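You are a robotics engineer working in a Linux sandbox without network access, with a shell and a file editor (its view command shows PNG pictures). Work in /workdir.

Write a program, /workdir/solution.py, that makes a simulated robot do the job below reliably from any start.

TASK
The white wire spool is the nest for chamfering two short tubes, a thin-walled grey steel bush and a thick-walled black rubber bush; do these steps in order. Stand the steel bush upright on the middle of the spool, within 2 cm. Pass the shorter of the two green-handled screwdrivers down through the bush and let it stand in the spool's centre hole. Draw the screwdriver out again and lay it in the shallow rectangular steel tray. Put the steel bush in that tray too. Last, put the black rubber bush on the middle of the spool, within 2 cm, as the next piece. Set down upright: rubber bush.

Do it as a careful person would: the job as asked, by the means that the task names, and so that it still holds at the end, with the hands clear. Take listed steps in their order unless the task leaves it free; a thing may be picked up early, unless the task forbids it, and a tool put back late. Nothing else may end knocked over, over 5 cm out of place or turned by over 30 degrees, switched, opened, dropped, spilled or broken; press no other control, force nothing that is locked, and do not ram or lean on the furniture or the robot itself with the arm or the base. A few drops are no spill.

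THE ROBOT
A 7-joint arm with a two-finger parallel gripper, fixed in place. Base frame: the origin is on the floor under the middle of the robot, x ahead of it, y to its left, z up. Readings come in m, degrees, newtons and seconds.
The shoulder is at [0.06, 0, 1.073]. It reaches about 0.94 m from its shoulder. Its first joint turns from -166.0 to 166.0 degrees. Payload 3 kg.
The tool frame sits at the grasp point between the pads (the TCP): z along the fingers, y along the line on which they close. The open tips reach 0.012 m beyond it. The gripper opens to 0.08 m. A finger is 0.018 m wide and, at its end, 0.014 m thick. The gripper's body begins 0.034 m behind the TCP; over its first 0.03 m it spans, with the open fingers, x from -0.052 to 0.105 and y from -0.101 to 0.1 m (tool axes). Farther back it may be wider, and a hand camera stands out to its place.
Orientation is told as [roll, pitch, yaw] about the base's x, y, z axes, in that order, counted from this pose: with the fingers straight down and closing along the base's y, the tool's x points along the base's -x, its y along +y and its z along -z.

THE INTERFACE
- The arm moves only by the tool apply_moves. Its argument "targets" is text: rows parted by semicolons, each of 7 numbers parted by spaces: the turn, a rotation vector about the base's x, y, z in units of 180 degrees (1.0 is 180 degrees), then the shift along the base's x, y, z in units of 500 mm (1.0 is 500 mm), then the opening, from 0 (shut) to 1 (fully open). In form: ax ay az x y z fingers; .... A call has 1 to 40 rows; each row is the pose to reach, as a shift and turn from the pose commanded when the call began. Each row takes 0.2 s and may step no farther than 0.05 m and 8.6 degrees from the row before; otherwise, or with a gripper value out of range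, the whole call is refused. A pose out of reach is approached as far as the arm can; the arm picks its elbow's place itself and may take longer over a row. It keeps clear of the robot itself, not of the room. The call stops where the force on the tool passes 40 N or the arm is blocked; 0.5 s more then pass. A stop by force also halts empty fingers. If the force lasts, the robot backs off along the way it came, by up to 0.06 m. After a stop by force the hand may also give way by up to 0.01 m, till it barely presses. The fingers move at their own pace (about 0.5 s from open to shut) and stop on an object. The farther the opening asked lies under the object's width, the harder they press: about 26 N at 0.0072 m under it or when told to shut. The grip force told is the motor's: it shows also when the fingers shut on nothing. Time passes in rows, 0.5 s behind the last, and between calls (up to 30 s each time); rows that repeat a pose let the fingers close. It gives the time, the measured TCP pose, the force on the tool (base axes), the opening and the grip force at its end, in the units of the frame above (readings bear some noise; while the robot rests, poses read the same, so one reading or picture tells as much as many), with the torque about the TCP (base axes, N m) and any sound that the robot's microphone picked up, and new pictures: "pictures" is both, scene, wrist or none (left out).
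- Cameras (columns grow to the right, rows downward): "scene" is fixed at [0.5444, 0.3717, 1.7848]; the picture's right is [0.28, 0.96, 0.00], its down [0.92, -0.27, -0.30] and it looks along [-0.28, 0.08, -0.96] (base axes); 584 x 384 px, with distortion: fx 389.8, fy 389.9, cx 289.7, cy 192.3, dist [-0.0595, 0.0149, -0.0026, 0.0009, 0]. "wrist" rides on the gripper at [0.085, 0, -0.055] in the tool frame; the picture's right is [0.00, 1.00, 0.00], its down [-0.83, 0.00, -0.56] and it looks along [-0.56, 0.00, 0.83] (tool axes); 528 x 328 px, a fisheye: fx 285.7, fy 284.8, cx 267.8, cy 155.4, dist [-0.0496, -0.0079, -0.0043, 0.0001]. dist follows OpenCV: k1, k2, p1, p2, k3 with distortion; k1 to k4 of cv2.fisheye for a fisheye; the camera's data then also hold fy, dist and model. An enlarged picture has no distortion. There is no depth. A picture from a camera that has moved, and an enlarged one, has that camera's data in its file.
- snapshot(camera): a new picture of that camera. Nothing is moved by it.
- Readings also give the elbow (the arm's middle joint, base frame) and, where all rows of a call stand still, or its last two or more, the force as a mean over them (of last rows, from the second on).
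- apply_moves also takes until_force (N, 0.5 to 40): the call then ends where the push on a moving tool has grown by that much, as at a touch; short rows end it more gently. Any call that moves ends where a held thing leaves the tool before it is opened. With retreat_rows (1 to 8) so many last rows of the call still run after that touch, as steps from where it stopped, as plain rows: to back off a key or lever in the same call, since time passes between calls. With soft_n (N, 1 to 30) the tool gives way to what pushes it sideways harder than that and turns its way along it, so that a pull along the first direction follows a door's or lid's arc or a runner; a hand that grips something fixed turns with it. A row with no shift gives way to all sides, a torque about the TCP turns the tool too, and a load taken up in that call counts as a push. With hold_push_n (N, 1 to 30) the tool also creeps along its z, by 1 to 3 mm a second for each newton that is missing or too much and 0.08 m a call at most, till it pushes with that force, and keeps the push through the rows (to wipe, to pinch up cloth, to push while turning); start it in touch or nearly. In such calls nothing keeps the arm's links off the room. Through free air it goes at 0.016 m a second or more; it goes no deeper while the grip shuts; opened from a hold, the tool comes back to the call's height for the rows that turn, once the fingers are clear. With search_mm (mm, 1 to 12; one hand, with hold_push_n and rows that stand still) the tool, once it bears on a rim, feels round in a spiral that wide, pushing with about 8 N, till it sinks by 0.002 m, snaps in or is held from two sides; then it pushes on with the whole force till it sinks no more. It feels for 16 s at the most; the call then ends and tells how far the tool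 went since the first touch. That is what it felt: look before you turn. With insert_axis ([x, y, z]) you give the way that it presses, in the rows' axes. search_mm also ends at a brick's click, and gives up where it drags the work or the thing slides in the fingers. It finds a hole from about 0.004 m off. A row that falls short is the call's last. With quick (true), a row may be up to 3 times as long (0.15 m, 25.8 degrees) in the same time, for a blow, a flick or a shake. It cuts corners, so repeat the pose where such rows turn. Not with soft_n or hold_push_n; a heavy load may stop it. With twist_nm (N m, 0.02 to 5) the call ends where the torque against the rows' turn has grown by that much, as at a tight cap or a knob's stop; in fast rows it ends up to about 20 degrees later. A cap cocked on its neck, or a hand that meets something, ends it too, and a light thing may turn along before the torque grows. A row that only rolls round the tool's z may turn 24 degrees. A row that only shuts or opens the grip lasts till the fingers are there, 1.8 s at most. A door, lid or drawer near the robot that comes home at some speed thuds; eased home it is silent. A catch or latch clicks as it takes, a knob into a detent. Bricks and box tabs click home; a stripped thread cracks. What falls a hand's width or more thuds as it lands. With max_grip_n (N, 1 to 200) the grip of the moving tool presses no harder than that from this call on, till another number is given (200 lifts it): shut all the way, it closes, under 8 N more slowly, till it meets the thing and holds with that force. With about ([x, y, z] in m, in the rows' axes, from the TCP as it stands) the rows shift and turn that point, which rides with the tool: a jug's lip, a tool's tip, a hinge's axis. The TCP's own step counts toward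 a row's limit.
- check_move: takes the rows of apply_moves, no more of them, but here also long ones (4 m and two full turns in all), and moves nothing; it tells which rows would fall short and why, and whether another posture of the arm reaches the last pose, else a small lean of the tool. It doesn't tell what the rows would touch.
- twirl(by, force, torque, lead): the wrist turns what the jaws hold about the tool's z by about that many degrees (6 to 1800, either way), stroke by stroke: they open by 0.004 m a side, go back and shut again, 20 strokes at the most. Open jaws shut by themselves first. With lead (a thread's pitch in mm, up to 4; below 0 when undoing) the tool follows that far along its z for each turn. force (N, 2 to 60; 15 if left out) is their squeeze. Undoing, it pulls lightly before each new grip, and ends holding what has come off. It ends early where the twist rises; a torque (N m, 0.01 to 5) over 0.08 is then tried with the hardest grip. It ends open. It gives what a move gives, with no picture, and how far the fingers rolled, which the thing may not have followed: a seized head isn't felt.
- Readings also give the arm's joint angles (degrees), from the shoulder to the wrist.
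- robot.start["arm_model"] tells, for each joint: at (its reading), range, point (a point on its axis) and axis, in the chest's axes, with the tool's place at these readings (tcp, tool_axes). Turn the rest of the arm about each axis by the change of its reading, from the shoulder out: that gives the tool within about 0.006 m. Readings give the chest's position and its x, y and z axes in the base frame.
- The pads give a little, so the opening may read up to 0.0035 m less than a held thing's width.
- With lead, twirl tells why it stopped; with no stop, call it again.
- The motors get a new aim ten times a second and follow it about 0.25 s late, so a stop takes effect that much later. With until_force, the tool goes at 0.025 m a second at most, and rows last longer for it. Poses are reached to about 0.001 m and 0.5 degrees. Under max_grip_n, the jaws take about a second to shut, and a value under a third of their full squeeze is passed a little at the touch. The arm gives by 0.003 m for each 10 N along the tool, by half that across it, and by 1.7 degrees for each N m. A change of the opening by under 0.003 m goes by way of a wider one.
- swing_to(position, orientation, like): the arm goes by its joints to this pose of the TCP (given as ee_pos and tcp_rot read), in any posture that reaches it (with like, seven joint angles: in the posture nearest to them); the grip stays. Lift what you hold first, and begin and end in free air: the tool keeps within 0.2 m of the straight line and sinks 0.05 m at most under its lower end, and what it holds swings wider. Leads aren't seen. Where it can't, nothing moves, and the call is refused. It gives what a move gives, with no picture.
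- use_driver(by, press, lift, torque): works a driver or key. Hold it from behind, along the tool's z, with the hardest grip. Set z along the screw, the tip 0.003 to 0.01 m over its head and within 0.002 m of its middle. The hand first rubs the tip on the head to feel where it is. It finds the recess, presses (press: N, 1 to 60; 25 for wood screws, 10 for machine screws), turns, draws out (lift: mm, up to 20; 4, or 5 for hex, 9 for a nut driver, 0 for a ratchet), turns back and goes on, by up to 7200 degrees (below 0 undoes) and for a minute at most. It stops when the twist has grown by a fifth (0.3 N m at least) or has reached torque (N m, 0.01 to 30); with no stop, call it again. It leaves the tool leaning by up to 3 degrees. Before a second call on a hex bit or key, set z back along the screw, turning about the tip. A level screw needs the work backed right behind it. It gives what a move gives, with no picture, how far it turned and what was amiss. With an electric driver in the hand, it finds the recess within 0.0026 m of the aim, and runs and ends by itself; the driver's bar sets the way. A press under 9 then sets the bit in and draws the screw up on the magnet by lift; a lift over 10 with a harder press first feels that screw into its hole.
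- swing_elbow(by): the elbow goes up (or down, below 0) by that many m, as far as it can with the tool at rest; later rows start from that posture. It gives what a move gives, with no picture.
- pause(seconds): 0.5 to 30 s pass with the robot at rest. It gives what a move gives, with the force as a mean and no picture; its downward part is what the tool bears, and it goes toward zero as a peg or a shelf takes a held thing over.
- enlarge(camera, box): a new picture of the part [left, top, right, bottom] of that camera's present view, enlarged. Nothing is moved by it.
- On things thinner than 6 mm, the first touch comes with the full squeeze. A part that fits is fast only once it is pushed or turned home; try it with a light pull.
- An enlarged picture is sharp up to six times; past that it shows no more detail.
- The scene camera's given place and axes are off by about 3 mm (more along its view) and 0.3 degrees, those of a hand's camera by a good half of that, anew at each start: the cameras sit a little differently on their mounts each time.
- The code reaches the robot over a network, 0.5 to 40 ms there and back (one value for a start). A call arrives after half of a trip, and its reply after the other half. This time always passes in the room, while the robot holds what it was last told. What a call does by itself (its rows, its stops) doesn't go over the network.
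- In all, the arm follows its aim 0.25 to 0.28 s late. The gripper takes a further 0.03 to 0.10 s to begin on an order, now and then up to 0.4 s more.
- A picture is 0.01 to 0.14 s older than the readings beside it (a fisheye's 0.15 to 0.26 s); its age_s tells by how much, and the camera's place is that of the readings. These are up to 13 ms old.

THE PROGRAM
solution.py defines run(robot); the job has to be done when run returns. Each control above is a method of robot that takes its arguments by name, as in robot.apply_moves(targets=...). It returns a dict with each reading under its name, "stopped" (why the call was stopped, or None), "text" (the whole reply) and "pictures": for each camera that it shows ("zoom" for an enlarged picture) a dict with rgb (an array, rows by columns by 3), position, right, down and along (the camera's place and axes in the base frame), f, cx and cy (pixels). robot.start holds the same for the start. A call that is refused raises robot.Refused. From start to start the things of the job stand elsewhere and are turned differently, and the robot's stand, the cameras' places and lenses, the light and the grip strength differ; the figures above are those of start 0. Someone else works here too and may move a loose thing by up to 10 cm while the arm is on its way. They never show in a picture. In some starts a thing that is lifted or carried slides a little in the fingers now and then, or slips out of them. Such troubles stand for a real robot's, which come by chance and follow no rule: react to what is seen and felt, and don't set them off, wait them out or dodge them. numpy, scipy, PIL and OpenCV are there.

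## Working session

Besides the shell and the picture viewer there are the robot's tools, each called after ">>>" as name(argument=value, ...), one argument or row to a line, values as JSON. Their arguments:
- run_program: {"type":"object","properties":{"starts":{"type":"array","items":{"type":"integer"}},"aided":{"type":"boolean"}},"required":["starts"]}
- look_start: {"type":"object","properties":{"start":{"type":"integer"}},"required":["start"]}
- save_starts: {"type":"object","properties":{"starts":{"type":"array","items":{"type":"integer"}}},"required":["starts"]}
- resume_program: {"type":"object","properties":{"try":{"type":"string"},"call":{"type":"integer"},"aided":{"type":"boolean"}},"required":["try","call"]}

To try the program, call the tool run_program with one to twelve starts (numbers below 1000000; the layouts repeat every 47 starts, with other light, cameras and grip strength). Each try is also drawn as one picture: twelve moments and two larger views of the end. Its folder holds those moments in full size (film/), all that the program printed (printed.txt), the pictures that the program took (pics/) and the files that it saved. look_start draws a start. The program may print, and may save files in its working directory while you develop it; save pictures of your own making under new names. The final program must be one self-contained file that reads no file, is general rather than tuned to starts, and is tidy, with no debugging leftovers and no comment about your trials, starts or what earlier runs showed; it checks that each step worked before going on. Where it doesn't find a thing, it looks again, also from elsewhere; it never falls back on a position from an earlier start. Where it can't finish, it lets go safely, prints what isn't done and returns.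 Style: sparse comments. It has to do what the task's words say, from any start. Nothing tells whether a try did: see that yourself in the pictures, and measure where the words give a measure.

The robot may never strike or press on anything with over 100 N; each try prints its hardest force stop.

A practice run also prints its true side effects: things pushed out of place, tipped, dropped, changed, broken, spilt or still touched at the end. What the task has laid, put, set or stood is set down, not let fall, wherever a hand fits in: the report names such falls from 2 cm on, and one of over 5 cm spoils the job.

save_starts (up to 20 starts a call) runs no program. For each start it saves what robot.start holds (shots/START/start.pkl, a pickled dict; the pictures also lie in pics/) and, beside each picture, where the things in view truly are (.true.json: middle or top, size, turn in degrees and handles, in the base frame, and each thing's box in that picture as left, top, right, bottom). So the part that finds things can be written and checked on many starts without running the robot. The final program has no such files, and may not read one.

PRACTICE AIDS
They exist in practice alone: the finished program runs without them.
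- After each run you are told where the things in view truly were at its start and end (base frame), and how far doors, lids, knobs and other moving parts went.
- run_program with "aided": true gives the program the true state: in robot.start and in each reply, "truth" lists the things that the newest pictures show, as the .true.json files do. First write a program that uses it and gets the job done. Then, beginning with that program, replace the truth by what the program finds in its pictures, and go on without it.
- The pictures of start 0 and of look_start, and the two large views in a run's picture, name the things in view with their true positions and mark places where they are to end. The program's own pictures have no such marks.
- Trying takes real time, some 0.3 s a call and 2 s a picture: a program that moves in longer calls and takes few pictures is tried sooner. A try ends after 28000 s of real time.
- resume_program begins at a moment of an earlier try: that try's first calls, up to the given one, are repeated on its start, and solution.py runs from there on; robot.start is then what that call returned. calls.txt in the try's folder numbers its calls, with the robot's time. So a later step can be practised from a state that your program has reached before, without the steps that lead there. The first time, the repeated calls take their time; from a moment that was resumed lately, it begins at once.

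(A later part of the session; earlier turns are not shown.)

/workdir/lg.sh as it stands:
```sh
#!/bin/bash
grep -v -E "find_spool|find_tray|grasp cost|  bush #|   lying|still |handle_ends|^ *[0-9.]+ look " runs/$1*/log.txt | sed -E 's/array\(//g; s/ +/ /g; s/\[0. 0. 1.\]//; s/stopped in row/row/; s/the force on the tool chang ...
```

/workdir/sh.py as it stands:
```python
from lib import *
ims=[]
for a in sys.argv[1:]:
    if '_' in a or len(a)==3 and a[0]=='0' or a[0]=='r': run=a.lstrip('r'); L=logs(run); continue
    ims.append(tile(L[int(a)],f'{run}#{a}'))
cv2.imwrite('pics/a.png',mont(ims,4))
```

```bash
cd /workdir && ./lg.sh 010_start17 | head -150; cat runs/010_start17/printed.txt
```

```text
 0.0 find spool #-1 True [0.325 0.481 0.815] [-0.7 -4.6] tilt 0 [0.76, 0.815]
 0.0 find tray #-1 True [0.501 0.713 0.785] [ 0.999 -0.048 0. ] [ -3.6 -10.3] tilt None None
 0.0 find driver #-1 True [-0.009 0.719 0.77 ] [0.946 0.323 0. ] [ 1.2 -6.9 0. ] tilt 0 [0.76, 0.78]
 0.0 survey ['spool', 'tray', 'steel', 'rubber', 'driver'] missing [] [('spool', [-0.7, -4.6])), ('tray', [ -3.6, -10.3])), ('steel', [ 1.5, -8.7, 0. ])), ('rubber', [-1.
 8.0 find spool #2 True [0.321 0.489 0.815] [-5.3 3.1] tilt 0 [0.76, 0.815]
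 8.0 pick steel on_spool (14s)
 21.9 find steel #4 True [0.058 0.876 0.77 ]  [1.3 1.5 0. ] tilt 0 [0.76, 0.78]
 26.0 find steel #6 False 
 29.5 find steel #8 True [0.057 0.877 0.77 ]  [-0.1 2.5 0. ] tilt 0 [0.76, 0.78]
 33.0 find steel #10 False 
 37.4 lower False -0.4 mm above end
 39.0 grip 0.0324 [-4.221 -0. 6.322] [ 0.572 0. -0.82 ]
 40.7 put on_spool spool (51s)
 48.7 inhand steel #11 w 0.0324 [-4.221 -0. 6.322] ang -55.1 toolerr ([2.874, 0.282, 1.647]), 'tilt', 0, [0.865, 0.885])
 48.7 find spool #11 True [0.327 0.483 0.815] [ 0.9 -3.4] tilt 0 [0.76, 0.815]
 53.9 STOP row 10: force [0.327, 0.4828, 0.8327] [-0.5, 0.7, 0.2] 0.0324
 53.9 lower True 12.1 mm above end
 53.9 let_go (68s)
 60.6 find spool #12 True [0.325 0.482 0.815] [-0.5 -4.3] tilt 0 [0.76, 0.815]
 60.6 find steel #18 False 
 68.3 find spool #19 True [0.32 0.488 0.815] [-5.9 1.9] tilt 0 [0.76, 0.815]
 68.3 find steel #20 True [0.322 0.487 0.825]  [-3.6 1.8 0. ] tilt 0 [0.815, 0.835]
 68.3 pick driver in_hole (91s)
 77.5 find driver #21 True [-0.009 0.727 0.77 ] [0.944 0.33 0. ] [1.8 1.3 0. ] tilt 0 [0.76, 0.78]
 80.8 find driver #22 True [-0.009 0.726 0.77 ] [0.944 0.331 0. ] [1.1 0.9 0. ] tilt 0 [0.76, 0.78]
 85.0 lower False 0.2 mm above end
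 86.5 grip 0.0191 [-4.124 0. 5.154] [ 0.769 -0. 0.639]
 88.3 inhand driver #23 w 0.0191 [-1.022 0. 1.215] ang 40.3 toolerr ([ 4.329, -0.055, -3.035]), 'tilt', 0, [0.799, 0.819])
 88.3 stand_driver (112s)
 95.5 inhand driver #24 w 0.0191 [-0.094 0. 1.463] ang 40.1 toolerr ([ 5.439, 0.201, -2.858]), 'tilt', 89, [0.86, 0.983])
 106.4 STOP row 11: force [0.3227, 0.4887, 0.8762] [0.5, -0.4, 0.2] 0.0191
 106.4 lower True 27.3 mm above end
 110.1 recover the screwdriver did not go through the bush into the hole (139s)
 116.3 find spool #25 True [0.329 0.491 0.815] [3.1 5. ] tilt 0 [0.76, 0.815]
 116.3 find steel #26 True [0.328 0.487 0.825]  [1.8 2.1 0. ] tilt 0 [0.815, 0.835]
 116.3 stand_driver (150s)
 121.5 inhand driver #27 w 0.0191 [-1.26 0. 2.972] ang 39.3 toolerr ([ 3.778, 0.066, -1.401]), 'tilt', 89, [0.862, 0.985])
 133.4 STOP row 12: force [0.3304, 0.4876, 0.8762] [1.1, -0.2, 1.2] 0.0191
 133.4 lower True 27.3 mm above end
 137.1 recover the screwdriver did not go through the bush into the hole (175s)
 143.4 find spool #28 True [0.33 0.488 0.815] [4.5 2.4] tilt 0 [0.76, 0.815]
 143.4 find steel #29 True [0.328 0.485 0.825]  [2. 0.5 0. ] tilt 0 [0.815, 0.835]
 143.4 stand_driver (185s)
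 148.0 inhand driver #30 w 0.0191 [-1.387 0. 3.346] ang 39.1 toolerr ([ 3.628, -0.15 , -1.779]), 'tilt', 90, [0.863, 0.986])
 158.1 STOP row 12: force [0.3334, 0.4856, 0.8754] [0.8, 0.0, 1.2] 0.0191
 158.1 lower True 26.6 mm above end
 161.8 recover the screwdriver did not go through the bush into the hole (210s)
 167.9 find spool #31 True [0.331 0.488 0.815] [4.7 2.2] tilt 0 [0.76, 0.815]
 167.9 find steel #32 True [0.328 0.485 0.825]  [2. 0.5 0. ] tilt 0 [0.815, 0.835]
 167.9 stand_driver (222s)
 172.6 inhand driver #33 w 0.0191 [-1.112 0. 3.08 ] ang 39.2 toolerr ([ 4.713, 0.24 , -1.348]), 'tilt', 90, [0.863, 0.986])
 182.6 STOP row 11: force [0.3318, 0.4854, 0.8763] [-0.7, 0.7, 0.8] 0.0191
 182.6 lower True 27.0 mm above end
 186.3 recover the screwdriver did not go through the bush into the hole (246s)
 192.2 find spool #34 True [0.331 0.488 0.815] [4.6 2.3] tilt 0 [0.76, 0.815]
 192.2 find steel #35 True [0.328 0.485 0.825]  [1.9 0.4 0. ] tilt 0 [0.815, 0.835]
 192.2 stand_driver (258s)
 196.7 inhand driver #36 w 0.0191 [-1.261 0. 2.971] ang 39.3 toolerr ([ 3.542, -0.01 , -1.634]), 'tilt', 90, [0.862, 0.985])
 200.8 STOP row 7: force [0.3319, 0.486, 0.9317] [0.1, 0.4, 0.0] 0.0191
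 200.8 lower True 83.2 mm above end
 202.5 recover the screwdriver did not go through the bush into the hole (272s)
 208.8 find spool #37 True [0.331 0.488 0.815] [4.6 2.3] tilt 0 [0.76, 0.815]
 208.8 find steel #38 True [0.328 0.485 0.825]  [1.9 0.4 0. ] tilt 0 [0.815, 0.835]
 208.8 stand_driver (286s)
 213.4 inhand driver #39 w 0.0191 [-1.813 0. 3.504] ang 39.1 toolerr ([ 3.905, -0.101, -1.297]), 'tilt', 90, [0.862, 0.985])
 217.4 STOP row 7: force [0.3335, 0.4855, 0.9337] [0.3, 0.0, -1.2] 0.0191
 217.4 lower True 84.4 mm above end
 219.1 recover the screwdriver did not go through the bush into the hole (302s)
 220.8 put on_bench None (305s)
 230.7 inhand driver #40 w 0.0191 [-0.094 0. 2.254] ang 41.0 toolerr ([ 4.525, -0.201, -1.336]), 'tilt', 0, [0.807, 0.827])
 236.5 STOP row 7: force [0.5206, 0.3417, 0.7773] [-0.3, -0.3, 0.3] 0.0191
 236.5 lower True 17.5 mm above end
 236.5 let_go (331s)
 243.4 find driver #41 True [0.519 0.343 0.77 ] [-0.506 0.863 0. ] [-2.7 3.7 0. ] tilt 0 [0.76, 0.78]
 246.8 find spool #42 True [0.325 0.486 0.815] [-0.7 0.2] tilt 0 [0.76, 0.815]
 246.8 find steel #43 True [0.323 0.487 0.825]  [-2.6 2.1 0. ] tilt 0 [0.815, 0.835]
 246.8 pick driver in_hole (347s)
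 250.8 find driver #44 True [0.519 0.343 0.77 ] [-0.505 0.863 0. ] [-2.5 3.2 0. ] tilt 0 [0.76, 0.78]
 253.0 find driver #45 True [0.519 0.341 0.77 ] [-0.5 0.866 0. ] [-2.1 1.7 0. ] tilt 0 [0.76, 0.78]
 257.3 lower False -0.1 mm above end
 258.8 grip 0.0191 [-4.622 0. 5.649] [0.765 0. 0.644]
 260.5 inhand driver #46 w 0.0191 [-1.872 0. 2.003] ang 41.6 toolerr ([ 3.964, -0.315, -1.758]), 'tilt', 0, [0.799, 0.819])
 260.5 stand_driver (367s)
 272.1 inhand driver #47 w 0.0191 [-2.66 0. 3.39] ang 40.9 toolerr ([ 3.636, -0.41 , -0.333]), 'tilt', 89, [0.861, 0.984])
 282.1 STOP row 11: force [0.3281, 0.4836, 0.8756] [0.7, -1.2, -0.5] 0.0191
 282.1 lower True 27.4 mm above end
 285.9 recover the screwdriver did not go through the bush into the hole (410s)
 292.1 find spool #48 True [0.327 0.483 0.815] [ 1.2 -3.1] tilt 0 [0.76, 0.815]
 292.1 find steel #49 True [0.328 0.485 0.825]  [1.7 0.4 0. ] tilt 0 [0.815, 0.835]
 292.1 stand_driver (422s)
 296.8 inhand driver #50 w 0.0191 [-2.374 0. 3.615] ang 40.7 toolerr ([ 3.923, -0.217, -0.864]), 'tilt', 89, [0.861, 0.984])
 309.6 STOP row 21: force [0.3318, 0.4829, 0.8578] [-1.3, -0.3, -0.1] 0.0191
 309.6 lower True 9.2 mm above end
 309.6 let_go (450s)
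 314.6 standing 0.78 [0.321 0.489 0.859] [ 0.129 -0.068 -0.989]
 314.6 find driver #52 True [0.321 0.489 0.859] [ 0.129 -0.068 -0.989] [ 2.4 0.3 -0.2] tilt 88 [0.759, 0.883]
 324.5 find tray #53 True [0.504 0.725 0.785] [-0.999 0.052 0. ] [-1.1 2.5] tilt 0 [0.76, 0.785]
 324.5 pick driver in_tray (469s)
 328.7 find spool #54 True [0.33 0.49 0.815] [4.3 4.1] tilt 0 [0.76, 0.815]
 328.7 standing 0.85 [0.325 0.49 0.86 ] [ 0.042 -0.023 -0.999]
 328.7 find driver #54 True [0.325 0.49 0.86 ] [ 0.042 -0.023 -0.999] [3. 3.3 0.4] tilt 88 [0.759, 0.883]
 334.9 standing 0.62 [0.324 0.487 0.86 ] [ 0.088 -0.012 -0.996]
 334.9 find driver #55 False 
 340.1 find spool #56 True [0.33 0.49 0.815] [4.1 3.8] tilt 0 [0.76, 0.815]
 340.1 standing 0.86 [0.325 0.49 0.86 ] [ 0.039 -0.022 -0.999]
 340.1 find driver #56 True [0.325 0.49 0.86 ] [ 0.039 -0.022 -0.999] [3. 2.7 0.4] tilt 88 [0.759, 0.883]
 345.8 standing 0.73 [0.324 0.488 0.859] [ 0.108 -0.047 -0.993]
 345.8 find driver #57 True [0.324 0.488 0.859] [ 0.108 -0.047 -0.993] [ 3.8 -0.1 0.1] tilt 88 [0.759, 0.883]
 350.1 lower False 0.2 mm above end
 351.6 grip 0.0202 [-1.433 -0. 6.37 ] [ 0.962 -0. 0.273]
 355.7 inhand driver #58 w 0.0202 [2.395 0. 4.14 ] ang 22.2 toolerr ([ 3.86 , -0.895, -1.215]), 'tilt', 88, [0.859, 0.982])
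 355.7 put in_tray tray (513s)
 362.2 inhand driver #59 w 0.0202 [1.784 0. 2.749] ang 23.5 toolerr ([ 2.625, -0.442, -2.284]), 'tilt', 19, [0.807, 0.835])
 368.6 STOP row 6: force [0.4656, 0.7101, 0.7824] [-0.3, 0.8, 0.2] 0.0202
 368.6 lower True 18.6 mm above end
 368.6 let_go (533s)
 375.1 find driver #60 True [0.469 0.707 0.774] [0.931 0.365 0. ] [2.5 1.3 0. ] tilt 0 [0.764, 0.784]
 375.1 pick steel in_tray (543s)
 379.4 find spool #61 True [0.331 0.488 0.815] [4.8 2.4] tilt 0 [0.76, 0.815]
 379.4 find steel #62 True [0.327 0.487 0.825]  [1.5 1.7 0. ] tilt 0 [0.815, 0.835]
 382.7 find steel #63 True [0.329 0.486 0.825]  [2.7 1.1 0. ] tilt 0 [0.815, 0.835]
 387.1 lower False 0.5 mm above end
 388.6 grip 0.0315 [ 2.07 -0. 7.211] [-0.252 0. -0.968]
 390.4 put in_tray tray (564s)
 395.9 inhand steel #64 w 0.0315 [ 2.07 -0. 7.211] ang -104.6 toolerr ([ 3.242, 0.435, -1.144]), 'tilt', 0, [0.813, 0.833])
 399.0 find tray #65 True [0.502 0.715 0.785] [-0.999 0.043 0. ] [-3.1 -7.5] tilt 0 [0.76, 0.785]
 402.4 inhand steel #66 w 0.0315 [ 2.07 -0. 7.211] ang -104.6 toolerr ([ 3.266, -0.228, -0.522]), 'tilt', 0, [0.814, 0.835])
 410.5 STOP row 9: force [0.5369, 0.6775, 0.7816] [-0.4, 0.2, 0.2] 0.0317
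 410.5 lower True 12.1 mm above end
 410.5 let_go (600s)
 419.5 find steel #72 False 
 422.6 find steel #78 False 
 428.4 find steel #87 False 
 428.4 search ['steel'] (645s)
 437.2 survey ['steel'] missing [] [('steel', [-1.3, -6.5, 0. ]))]
 445.5 find steel #94 True [0.538 0.68 0.774]  [ 1.1 -0.5 0. ] tilt 0 [0.764, 0.784]
 445.5 pick rubber on_spool (667s)
 449.8 find rubber #96 True [0.56 0.486 0.773]  [1.1 0.1 0. ] tilt 0 [0.76, 0.786]
 452.0 find rubber #97 True [0.56 0.486 0.773]  [1.3 0.5 0. ] tilt 0 [0.76, 0.786]
 456.4 lower False -0.6 mm above end
 457.9 grip 0.0289 [ 0.506 -0. 3.403] [ 0.005 0. -1. ]
 459.6 put on_spool spool (685s)
 462.9 inhand rubber #98 w 0.0289 [ 0.506 -0. 3.403] ang -89.7 toolerr ([1.597, 0.296, 0.414]), 'tilt', 0, [0.865, 0.891])
 462.9 find spool #98 True [0.331 0.486 0.815] [5. 0.3] tilt 0 [0.76, 0.815]
 468.1 STOP row 9: force [0.3301, 0.4864, 0.8313] [-0.6, -0.7, 0.1] 0.0289
 468.1 lower True 11.9 mm above end
 468.1 let_go (701s)
 474.6 find spool #99 True [0.331 0.486 0.815] [5.5 0.3] tilt 0 [0.76, 0.815]
 474.6 find rubber #100 True [0.331 0.487 0.828]  [2. 0.6 0. ] tilt 0 [0.815, 0.841]
 478.5 find tray #101 True [0.505 0.725 0.785] [-0.999 0.05 0. ] [0.3 2.3] tilt 0 [0.76, 0.785]
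the screwdriver did not go through the bush into the hole; trying again
the screwdriver did not go through the bush into the hole; trying again
the screwdriver did not go through the bush into the hole; trying again
the screwdriver did not go through the bush into the hole; trying again
the screwdriver did not go through the bush into the hole; trying again
the screwdriver did not go through the bush into the hole; trying again
the screwdriver did not go through the bush into the hole; trying again
```

```bash
cd /workdir && ./lg.sh 010_start6 | head -60; ls runs/010_start6 runs/010_start6/film; cat tr.py mont.py
```

```text
 0.0 find spool #-1 True [0.259 0.44 0.815] [ 2. -4.9] tilt 0 [0.76, 0.815]
 0.0 find tray #-1 True [0.533 0.63 0.785] [0.692 0.722 0. ] [-6.3 1.3] tilt None None
 0.0 find driver #-1 True [0.21 0.564 0.77 ] [0.22 0.975 0. ] [ 3.9 -5.9 0. ] tilt 0 [0.76, 0.78]
 0.0 survey ['spool', 'tray', 'steel', 'rubber', 'driver'] missing [] [('spool', [ 2. , -4.9])), ('tray', [-6.3, 1.3])), ('steel', [ 2.8, -3.3, 0. ])), ('rubber', [ 1. , 
 7.2 find spool #4 True [0.254 0.446 0.815] [-3.2 1.3] tilt 0 [0.76, 0.815]
 7.2 pick steel on_spool (13s)
 10.0 find steel #6 True [0.302 0.554 0.77 ]  [-1.2 2.3 0. ] tilt 0 [0.76, 0.78]
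 12.4 find steel #7 True [0.302 0.553 0.77 ]  [-1.2 1.5 0. ] tilt 0 [0.76, 0.78]
 18.6 lower False 0.3 mm above end
 20.2 grip 0.0321 [-2.076 0. 6.61 ] [ 0.21 -0. -0.978]
 21.9 put on_spool spool (35s)
 24.9 inhand steel #8 w 0.0321 [-2.076 0. 6.61 ] ang -77.9 toolerr ([ 0.569, -0.318, 0.43 ]), 'tilt', 0, [0.866, 0.886])
 24.9 find spool #8 True [0.253 0.445 0.815] [-3.7 0.5] tilt 0 [0.76, 0.815]
 30.9 STOP row 8: force [0.2528, 0.4453, 0.8334] [-0.3, -0.5, 0.9] 0.0318
 30.9 lower True 13.5 mm above end
 30.9 let_go (54s)
 37.4 find spool #9 True [0.253 0.447 0.815] [-3.6 1.8] tilt 0 [0.76, 0.815]
 37.4 find steel #10 True [0.25 0.452 0.825]  [-1.5 1.5 0. ] tilt 0 [0.815, 0.835]
 37.4 pick steel on_spool (65s)
 40.1 find spool #11 True [0.254 0.444 0.815] [-3.2 -0.7] tilt 0 [0.76, 0.815]
 40.1 find steel #12 True [0.249 0.451 0.825]  [-1.9 0.8 0. ] tilt 0 [0.815, 0.835]
 42.1 find steel #13 True [0.249 0.45 0.825]  [-2.1 0. 0. ] tilt 0 [0.815, 0.835]
 47.4 lower False -0.4 mm above end
 49.0 grip 0.0319 [0.52 0. 4.707] [-0.002 0. -1. ]
 50.7 put on_spool spool (84s)
 51.8 inhand steel #14 w 0.0319 [0.52 0. 4.707] ang -90.1 toolerr ([ 1.344, -0.208, -0.301]), 'tilt', 0, [0.863, 0.883])
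 51.8 find spool #14 True [0.251 0.44 0.815] [-4.2 -0.2] tilt 4 [0.759, 0.823]
 59.0 STOP row 10: force [0.2507, 0.4386, 0.8296] [0.1, 0.7, 0.2] 0.0319
 59.0 lower True 11.9 mm above end
 59.0 let_go (104s)
 66.0 find spool #15 True [0.248 0.437 0.815] [-3. -0.3] tilt 0 [0.76, 0.815]
 66.0 find steel #16 True [0.248 0.443 0.825]  [-1.7 1.6 0. ] tilt 0 [0.815, 0.835]
 66.0 pick driver in_hole (116s)
 76.9 find driver #17 True [0.209 0.569 0.77 ] [0.205 0.979 0. ] [ 1.5 -0.5 0. ] tilt 0 [0.76, 0.78]
 79.0 find driver #18 True [0.226 0.569 0.77 ] [0.206 0.979 0. ] [-43.3 -0. 0. ] tilt 0 [0.76, 0.78]
 86.2 lower False -0.5 mm above end
 90.0 recover the fingers did not get the short screwdriver (138s)
 95.0 find spool #19 True [0.251 0.438 0.815] [0.1 1.1] tilt 0 [0.76, 0.815]
 95.0 find steel #20 True [0.251 0.442 0.825]  [1.4 1.2 0. ] tilt 0 [0.815, 0.835]
 95.0 pick driver in_hole (145s)
 98.3 find driver #21 True [0.302 0.572 0.77 ] [0.274 0.962 0. ] [0.5 1.2 0. ] tilt 0 [0.76, 0.78]
 100.8 find driver #22 True [0.302 0.571 0.77 ] [0.271 0.963 0. ] [0.3 0.5 0. ] tilt 0 [0.76, 0.78]
 103.8 find driver #23 True [0.302 0.572 0.77 ] [0.273 0.962 0. ] [0.5 0.8 0. ] tilt 0 [0.76, 0.78]
 110.9 lower False 1.1 mm above end
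 112.4 grip 0.0189 [-2.794 -0. 7.392] [0.94 0. 0.342]
 114.2 inhand driver #24 w 0.0184 [-2.46 0. 9.822] ang 22.8 toolerr ([ 7.763, -0.438, -11.646]), 'tilt', 13, [0.769, 0.815])
 114.2 stand_driver (167s)
 120.6 inhand driver #25 w 0.0184 [-2.404 0. 11.049] ang 20.7 toolerr ([ 7.452, -1.007, -12.054]), 'tilt', 100, [0.862, 0.987])
 128.7 STOP row 18: force [0.2608, 0.4409, 0.912] [0.3, -0.1, 0.7] 0.0184
 128.7 lower True 62.3 mm above end
 131.2 recover the screwdriver did not go through the bush into the hole (186s)
 137.6 find spool #26 True [0.251 0.44 0.815] [-0.1 2.7] tilt 0 [0.76, 0.815]
 137.6 find steel #27 True [0.25 0.441 0.825]  [0.2 0. 0. ] tilt 0 [0.815, 0.835]
 137.6 stand_driver (195s)
 142.2 inhand driver #28 w 0.0184 [-2.127 0. 11.539] ang 20.1 toolerr ([ 6.217, -0.022, -10.735]), 'tilt', 100, [0.86, 0.985])
 150.5 STOP row 19: force [0.261, 0.4364, 0.9106] [-1.0, -0.6, 0.5] 0.0184
 150.5 lower True 61.5 mm above end
 153.0 recover the screwdriver did not go through the bush into the hole (213s)
 159.7 find spool #29 True [0.251 0.44 0.815] [-0.1 2.7] tilt 0 [0.76, 0.815]
 159.7 find steel #30 True [0.25 0.441 0.825]  [-0. 0.2 0. ] tilt 0 [0.815, 0.835]
runs/010_start6:
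calls.txt
film
film.png
log.pkl
log.txt
pics
printed.txt
solution.py

runs/010_start6/film:
00_0s.png
01_25s.png
02_47s.png
03_77s.png
04_101s.png
05_129s.png
06_165s.png
07_207s.png
08_258s.png
09_346s.png
10_430s.png
11_507s.png
import json,pickle,numpy as np
def truth(s):
    T={}
    for c in ('wrist','scene'):
        for t in json.load(open(f'shots/{s}/pics/000_{c}.true.json'))['things']:
            if t['name']=='parts tray' and 'centre' in t: T['traybody']=t; continue
            T[t['name']]=t
    return T
def start(s): return pickle.load(open(f'shots/{s}/start.pkl','rb'))
import pickle,sys,numpy as np,cv2
def mont(ims,cols):
    h,w=ims[0].shape[:2]
    rows=(len(ims)+cols-1)//cols
    M=np.zeros((rows*h,cols*w,3),np.uint8)
    for i,im in enumerate(ims): M[i//cols*h:i//cols*h+h,i%cols*w:i%cols*w+w]=im
    return M
if __name__=='__main__':
  for k in range(0,48,12):
    ims=[]
    for s in range(k,k+12):
        im=pickle.load(open(f'shots/{s}/start.pkl','rb'))['pictures']['scene']['rgb'][:,:,::-1].copy()
        cv2.putText(im,str(s),(5,20),0,0.7,(0,255,255),2)
        ims.append(im)
    cv2.imwrite(f'pics/m{k}.png',mont(ims,3))
```

```bash
cd /workdir && python sh.py r010_start6 2 3 4 5 6 7 8 9 10 11 12 13
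```

```text
(no output)
```

View /workdir/pics/a.png

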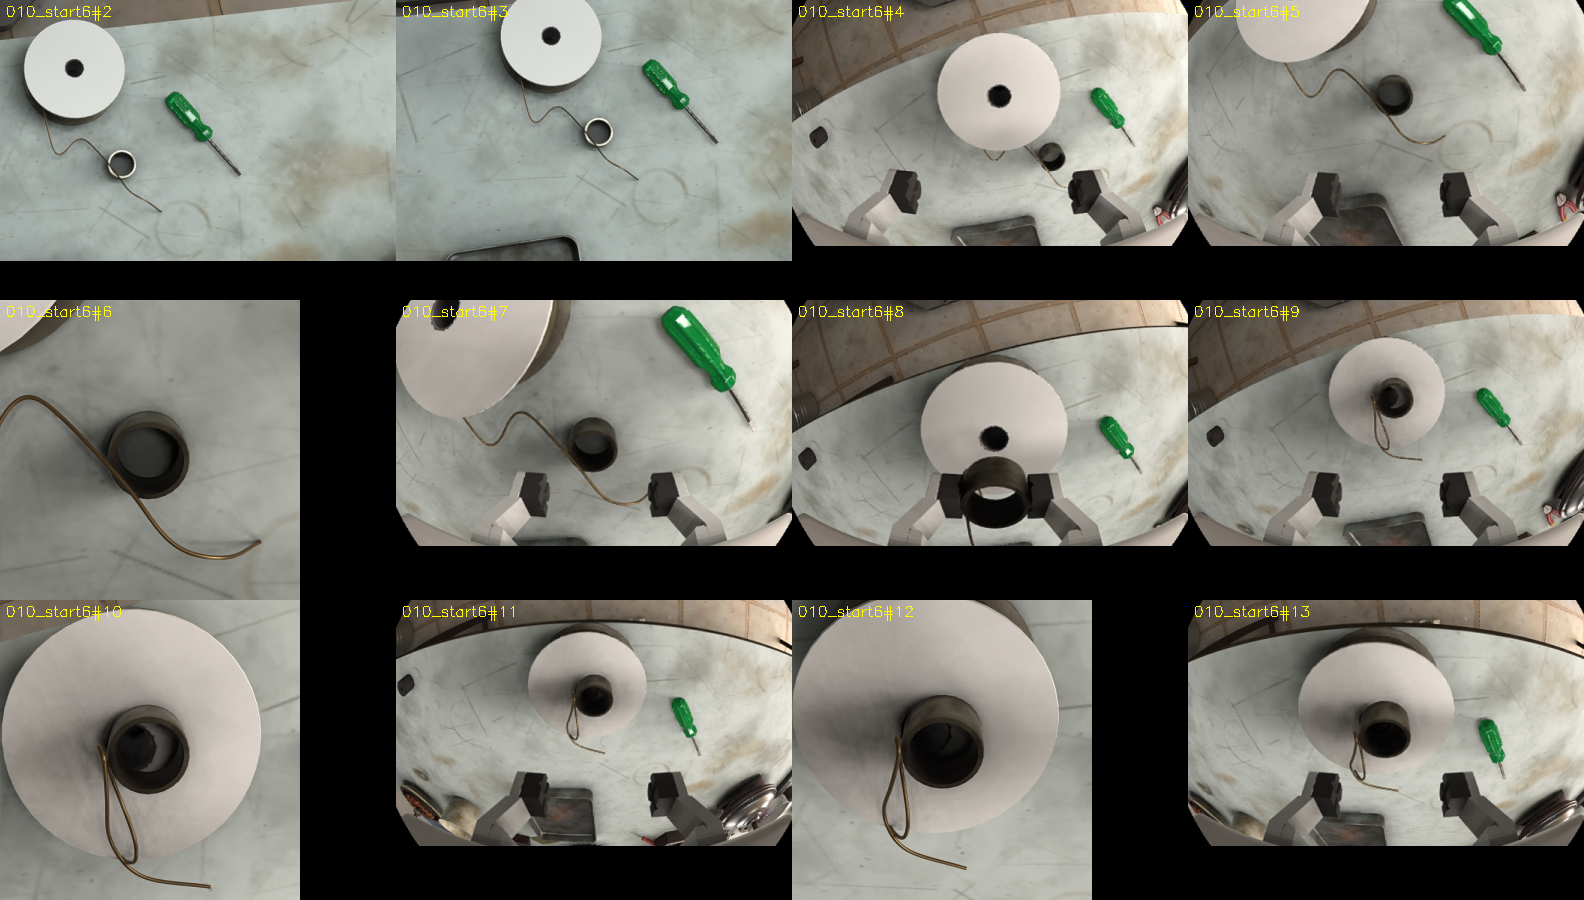

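```bash
cd /workdir && grep -E "bush #|find steel" runs/010_start17/log.txt | head -90; python sh.py r010_start17 4 5 6 9 10 12 13 14 67 68 73 74 79 80 93 94
```

```text
   0.0     bush #0 0.75 rubber up [0.558 0.481 0.773]
   0.0     bush #1 0.60 steel up [0.059 0.866 0.77 ]
  21.9     bush #4 0.65 steel up [0.058 0.876 0.77 ]
  21.9   find steel #4 True [0.058 0.876 0.77 ] [0. 0. 1.] [1.3 1.5 0. ] tilt 0 [0.76, 0.78]
  26.0     bush #6 0.45 rubber up [0.057 0.879 0.773]
  26.0   find steel #6 False  
  29.5     bush #8 0.61 steel up [0.057 0.877 0.77 ]
  29.5   find steel #8 True [0.057 0.877 0.77 ] [0. 0. 1.] [-0.1  2.5  0. ] tilt 0 [0.76, 0.78]
  33.0     bush #10 0.44 rubber up [0.058 0.879 0.773]
  33.0   find steel #10 False  
  60.6     bush #13 0.42 rubber up [0.324 0.485 0.828]
  60.6     bush #14 -0.03 steel up [0.363 0.554 0.77 ]
  60.6     bush #15 -0.00 rubber up [0.35  0.572 0.773]
  60.6     bush #16 0.12 steel up [0.291 0.372 0.77 ]
  60.6     bush #17 -0.06 rubber lying [0.321 0.574 0.775]
  60.6     bush #18 0.00 rubber lying [0.17  0.504 0.775]
  60.6   find steel #18 False  
  68.3     bush #20 0.57 steel up [0.322 0.487 0.825]
  68.3   find steel #20 True [0.322 0.487 0.825] [0. 0. 1.] [-3.6  1.8  0. ] tilt 0 [0.815, 0.835]
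 116.3     bush #26 0.58 steel up [0.328 0.487 0.825]
 116.3   find steel #26 True [0.328 0.487 0.825] [0. 0. 1.] [1.8 2.1 0. ] tilt 0 [0.815, 0.835]
 143.4     bush #29 0.52 steel up [0.328 0.485 0.825]
 143.4   find steel #29 True [0.328 0.485 0.825] [0. 0. 1.] [2.  0.5 0. ] tilt 0 [0.815, 0.835]
 167.9     bush #32 0.53 steel up [0.328 0.485 0.825]
 167.9   find steel #32 True [0.328 0.485 0.825] [0. 0. 1.] [2.  0.5 0. ] tilt 0 [0.815, 0.835]
 192.2     bush #35 0.53 steel up [0.328 0.485 0.825]
 192.2   find steel #35 True [0.328 0.485 0.825] [0. 0. 1.] [1.9 0.4 0. ] tilt 0 [0.815, 0.835]
 208.8     bush #38 0.54 steel up [0.328 0.485 0.825]
 208.8   find steel #38 True [0.328 0.485 0.825] [0. 0. 1.] [1.9 0.4 0. ] tilt 0 [0.815, 0.835]
 246.8     bush #43 0.62 steel up [0.323 0.487 0.825]
 246.8   find steel #43 True [0.323 0.487 0.825] [0. 0. 1.] [-2.6  2.1  0. ] tilt 0 [0.815, 0.835]
 292.1     bush #49 0.49 steel up [0.328 0.485 0.825]
 292.1   find steel #49 True [0.328 0.485 0.825] [0. 0. 1.] [1.7 0.4 0. ] tilt 0 [0.815, 0.835]
 379.4     bush #62 0.45 steel up [0.327 0.487 0.825]
 379.4   find steel #62 True [0.327 0.487 0.825] [0. 0. 1.] [1.5 1.7 0. ] tilt 0 [0.815, 0.835]
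 382.7     bush #63 0.62 steel up [0.329 0.486 0.825]
 382.7   find steel #63 True [0.329 0.486 0.825] [0. 0. 1.] [2.7 1.1 0. ] tilt 0 [0.815, 0.835]
 419.5     bush #68 0.12 steel lying [0.603 0.774 0.78 ]
 419.5     bush #69 0.11 rubber lying [0.472 0.638 0.775]
 419.5     bush #70 0.05 rubber lying [0.391 0.672 0.779]
 419.5     bush #71 0.09 steel lying [0.561 0.801 0.776]
 419.5     bush #72 0.06 steel lying [0.394 0.728 0.78 ]
 419.5   find steel #72 False  
 422.6     bush #74 0.47 rubber up [0.537 0.682 0.777]
 422.6     bush #75 0.09 rubber up [0.6   0.775 0.777]
 422.6     bush #76 0.11 steel up [0.598 0.658 0.774]
 422.6     bush #77 0.07 steel lying [0.592 0.776 0.78 ]
 422.6     bush #78 0.12 steel lying [0.484 0.806 0.776]
 422.6   find steel #78 False  
 428.4     bush #80 0.48 rubber up [0.537 0.675 0.777]
 428.4     bush #81 0.11 steel lying [0.395 0.787 0.78 ]
 428.4     bush #82 0.13 rubber up [0.6   0.769 0.777]
 428.4     bush #83 0.09 steel lying [0.457 0.708 0.78 ]
 428.4     bush #84 0.08 rubber lying [0.748 0.698 0.775]
 428.4     bush #85 0.02 steel lying [0.412 0.736 0.78 ]
 428.4     bush #86 0.15 rubber lying [0.409 0.669 0.779]
 428.4     bush #87 0.09 steel lying [0.377 0.521 0.831]
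 428.4   find steel #87 False  
 437.2     bush #89 0.75 rubber up [0.558 0.481 0.773]
 437.2     bush #90 0.56 steel up [0.536 0.674 0.774]
 445.5     bush #92 0.10 rubber up [0.601 0.775 0.777]
 445.5     bush #93 0.12 steel up [0.598 0.658 0.774]
 445.5     bush #94 0.50 steel up [0.538 0.68  0.774]
 445.5   find steel #94 True [0.538 0.68  0.774] [0. 0. 1.] [ 1.1 -0.5  0. ] tilt 0 [0.764, 0.784]
 449.8     bush #96 0.72 rubber up [0.56  0.486 0.773]
 452.0     bush #97 0.80 rubber up [0.56  0.486 0.773]
 474.6     bush #100 0.79 rubber up [0.331 0.487 0.828]
 482.8     bush #104 0.08 steel lying [0.393 0.724 0.78 ]
 482.8     bush #105 0.15 rubber lying [0.419 0.785 0.779]
 482.8     bush #106 0.07 steel lying [0.392 0.665 0.78 ]
 482.8     bush #107 0.09 steel lying [0.395 0.769 0.78 ]
 482.8     bush #108 0.05 steel lying [0.392 0.709 0.78 ]
 482.8   find steel #108 False  
 486.9     bush #110 0.43 rubber up [0.537 0.68  0.777]
 486.9     bush #111 0.08 steel lying [0.393 0.738 0.78 ]
 486.9     bush #112 0.15 rubber up [0.595 0.659 0.777]
 486.9     bush #113 0.08 rubber lying [0.456 0.712 0.779]
 486.9     bush #114 0.10 steel lying [0.409 0.673 0.78 ]
 486.9   find steel #114 False  
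 491.4     bush #116 0.48 rubber up [0.539 0.682 0.777]
 491.4     bush #117 0.14 steel lying [0.415 0.785 0.78 ]
 491.4     bush #118 0.12 rubber lying [0.716 0.518 0.775]
 491.4     bush #119 0.12 steel up [0.589 0.662 0.774]
 491.4     bush #120 0.14 steel lying [0.521 0.709 0.78 ]
 491.4     bush #121 0.11 rubber up [0.602 0.777 0.777]
 491.4     bush #122 0.13 rubber up [0.569 0.671 0.777]
 491.4   find steel #122 False  
 500.1     bush #124 0.75 rubber up [0.329 0.481 0.828]
 500.1     bush #125 0.56 steel up [0.536 0.674 0.774]
 508.1     bush #127 0.43 rubber up [0.536 0.682 0.777]
```

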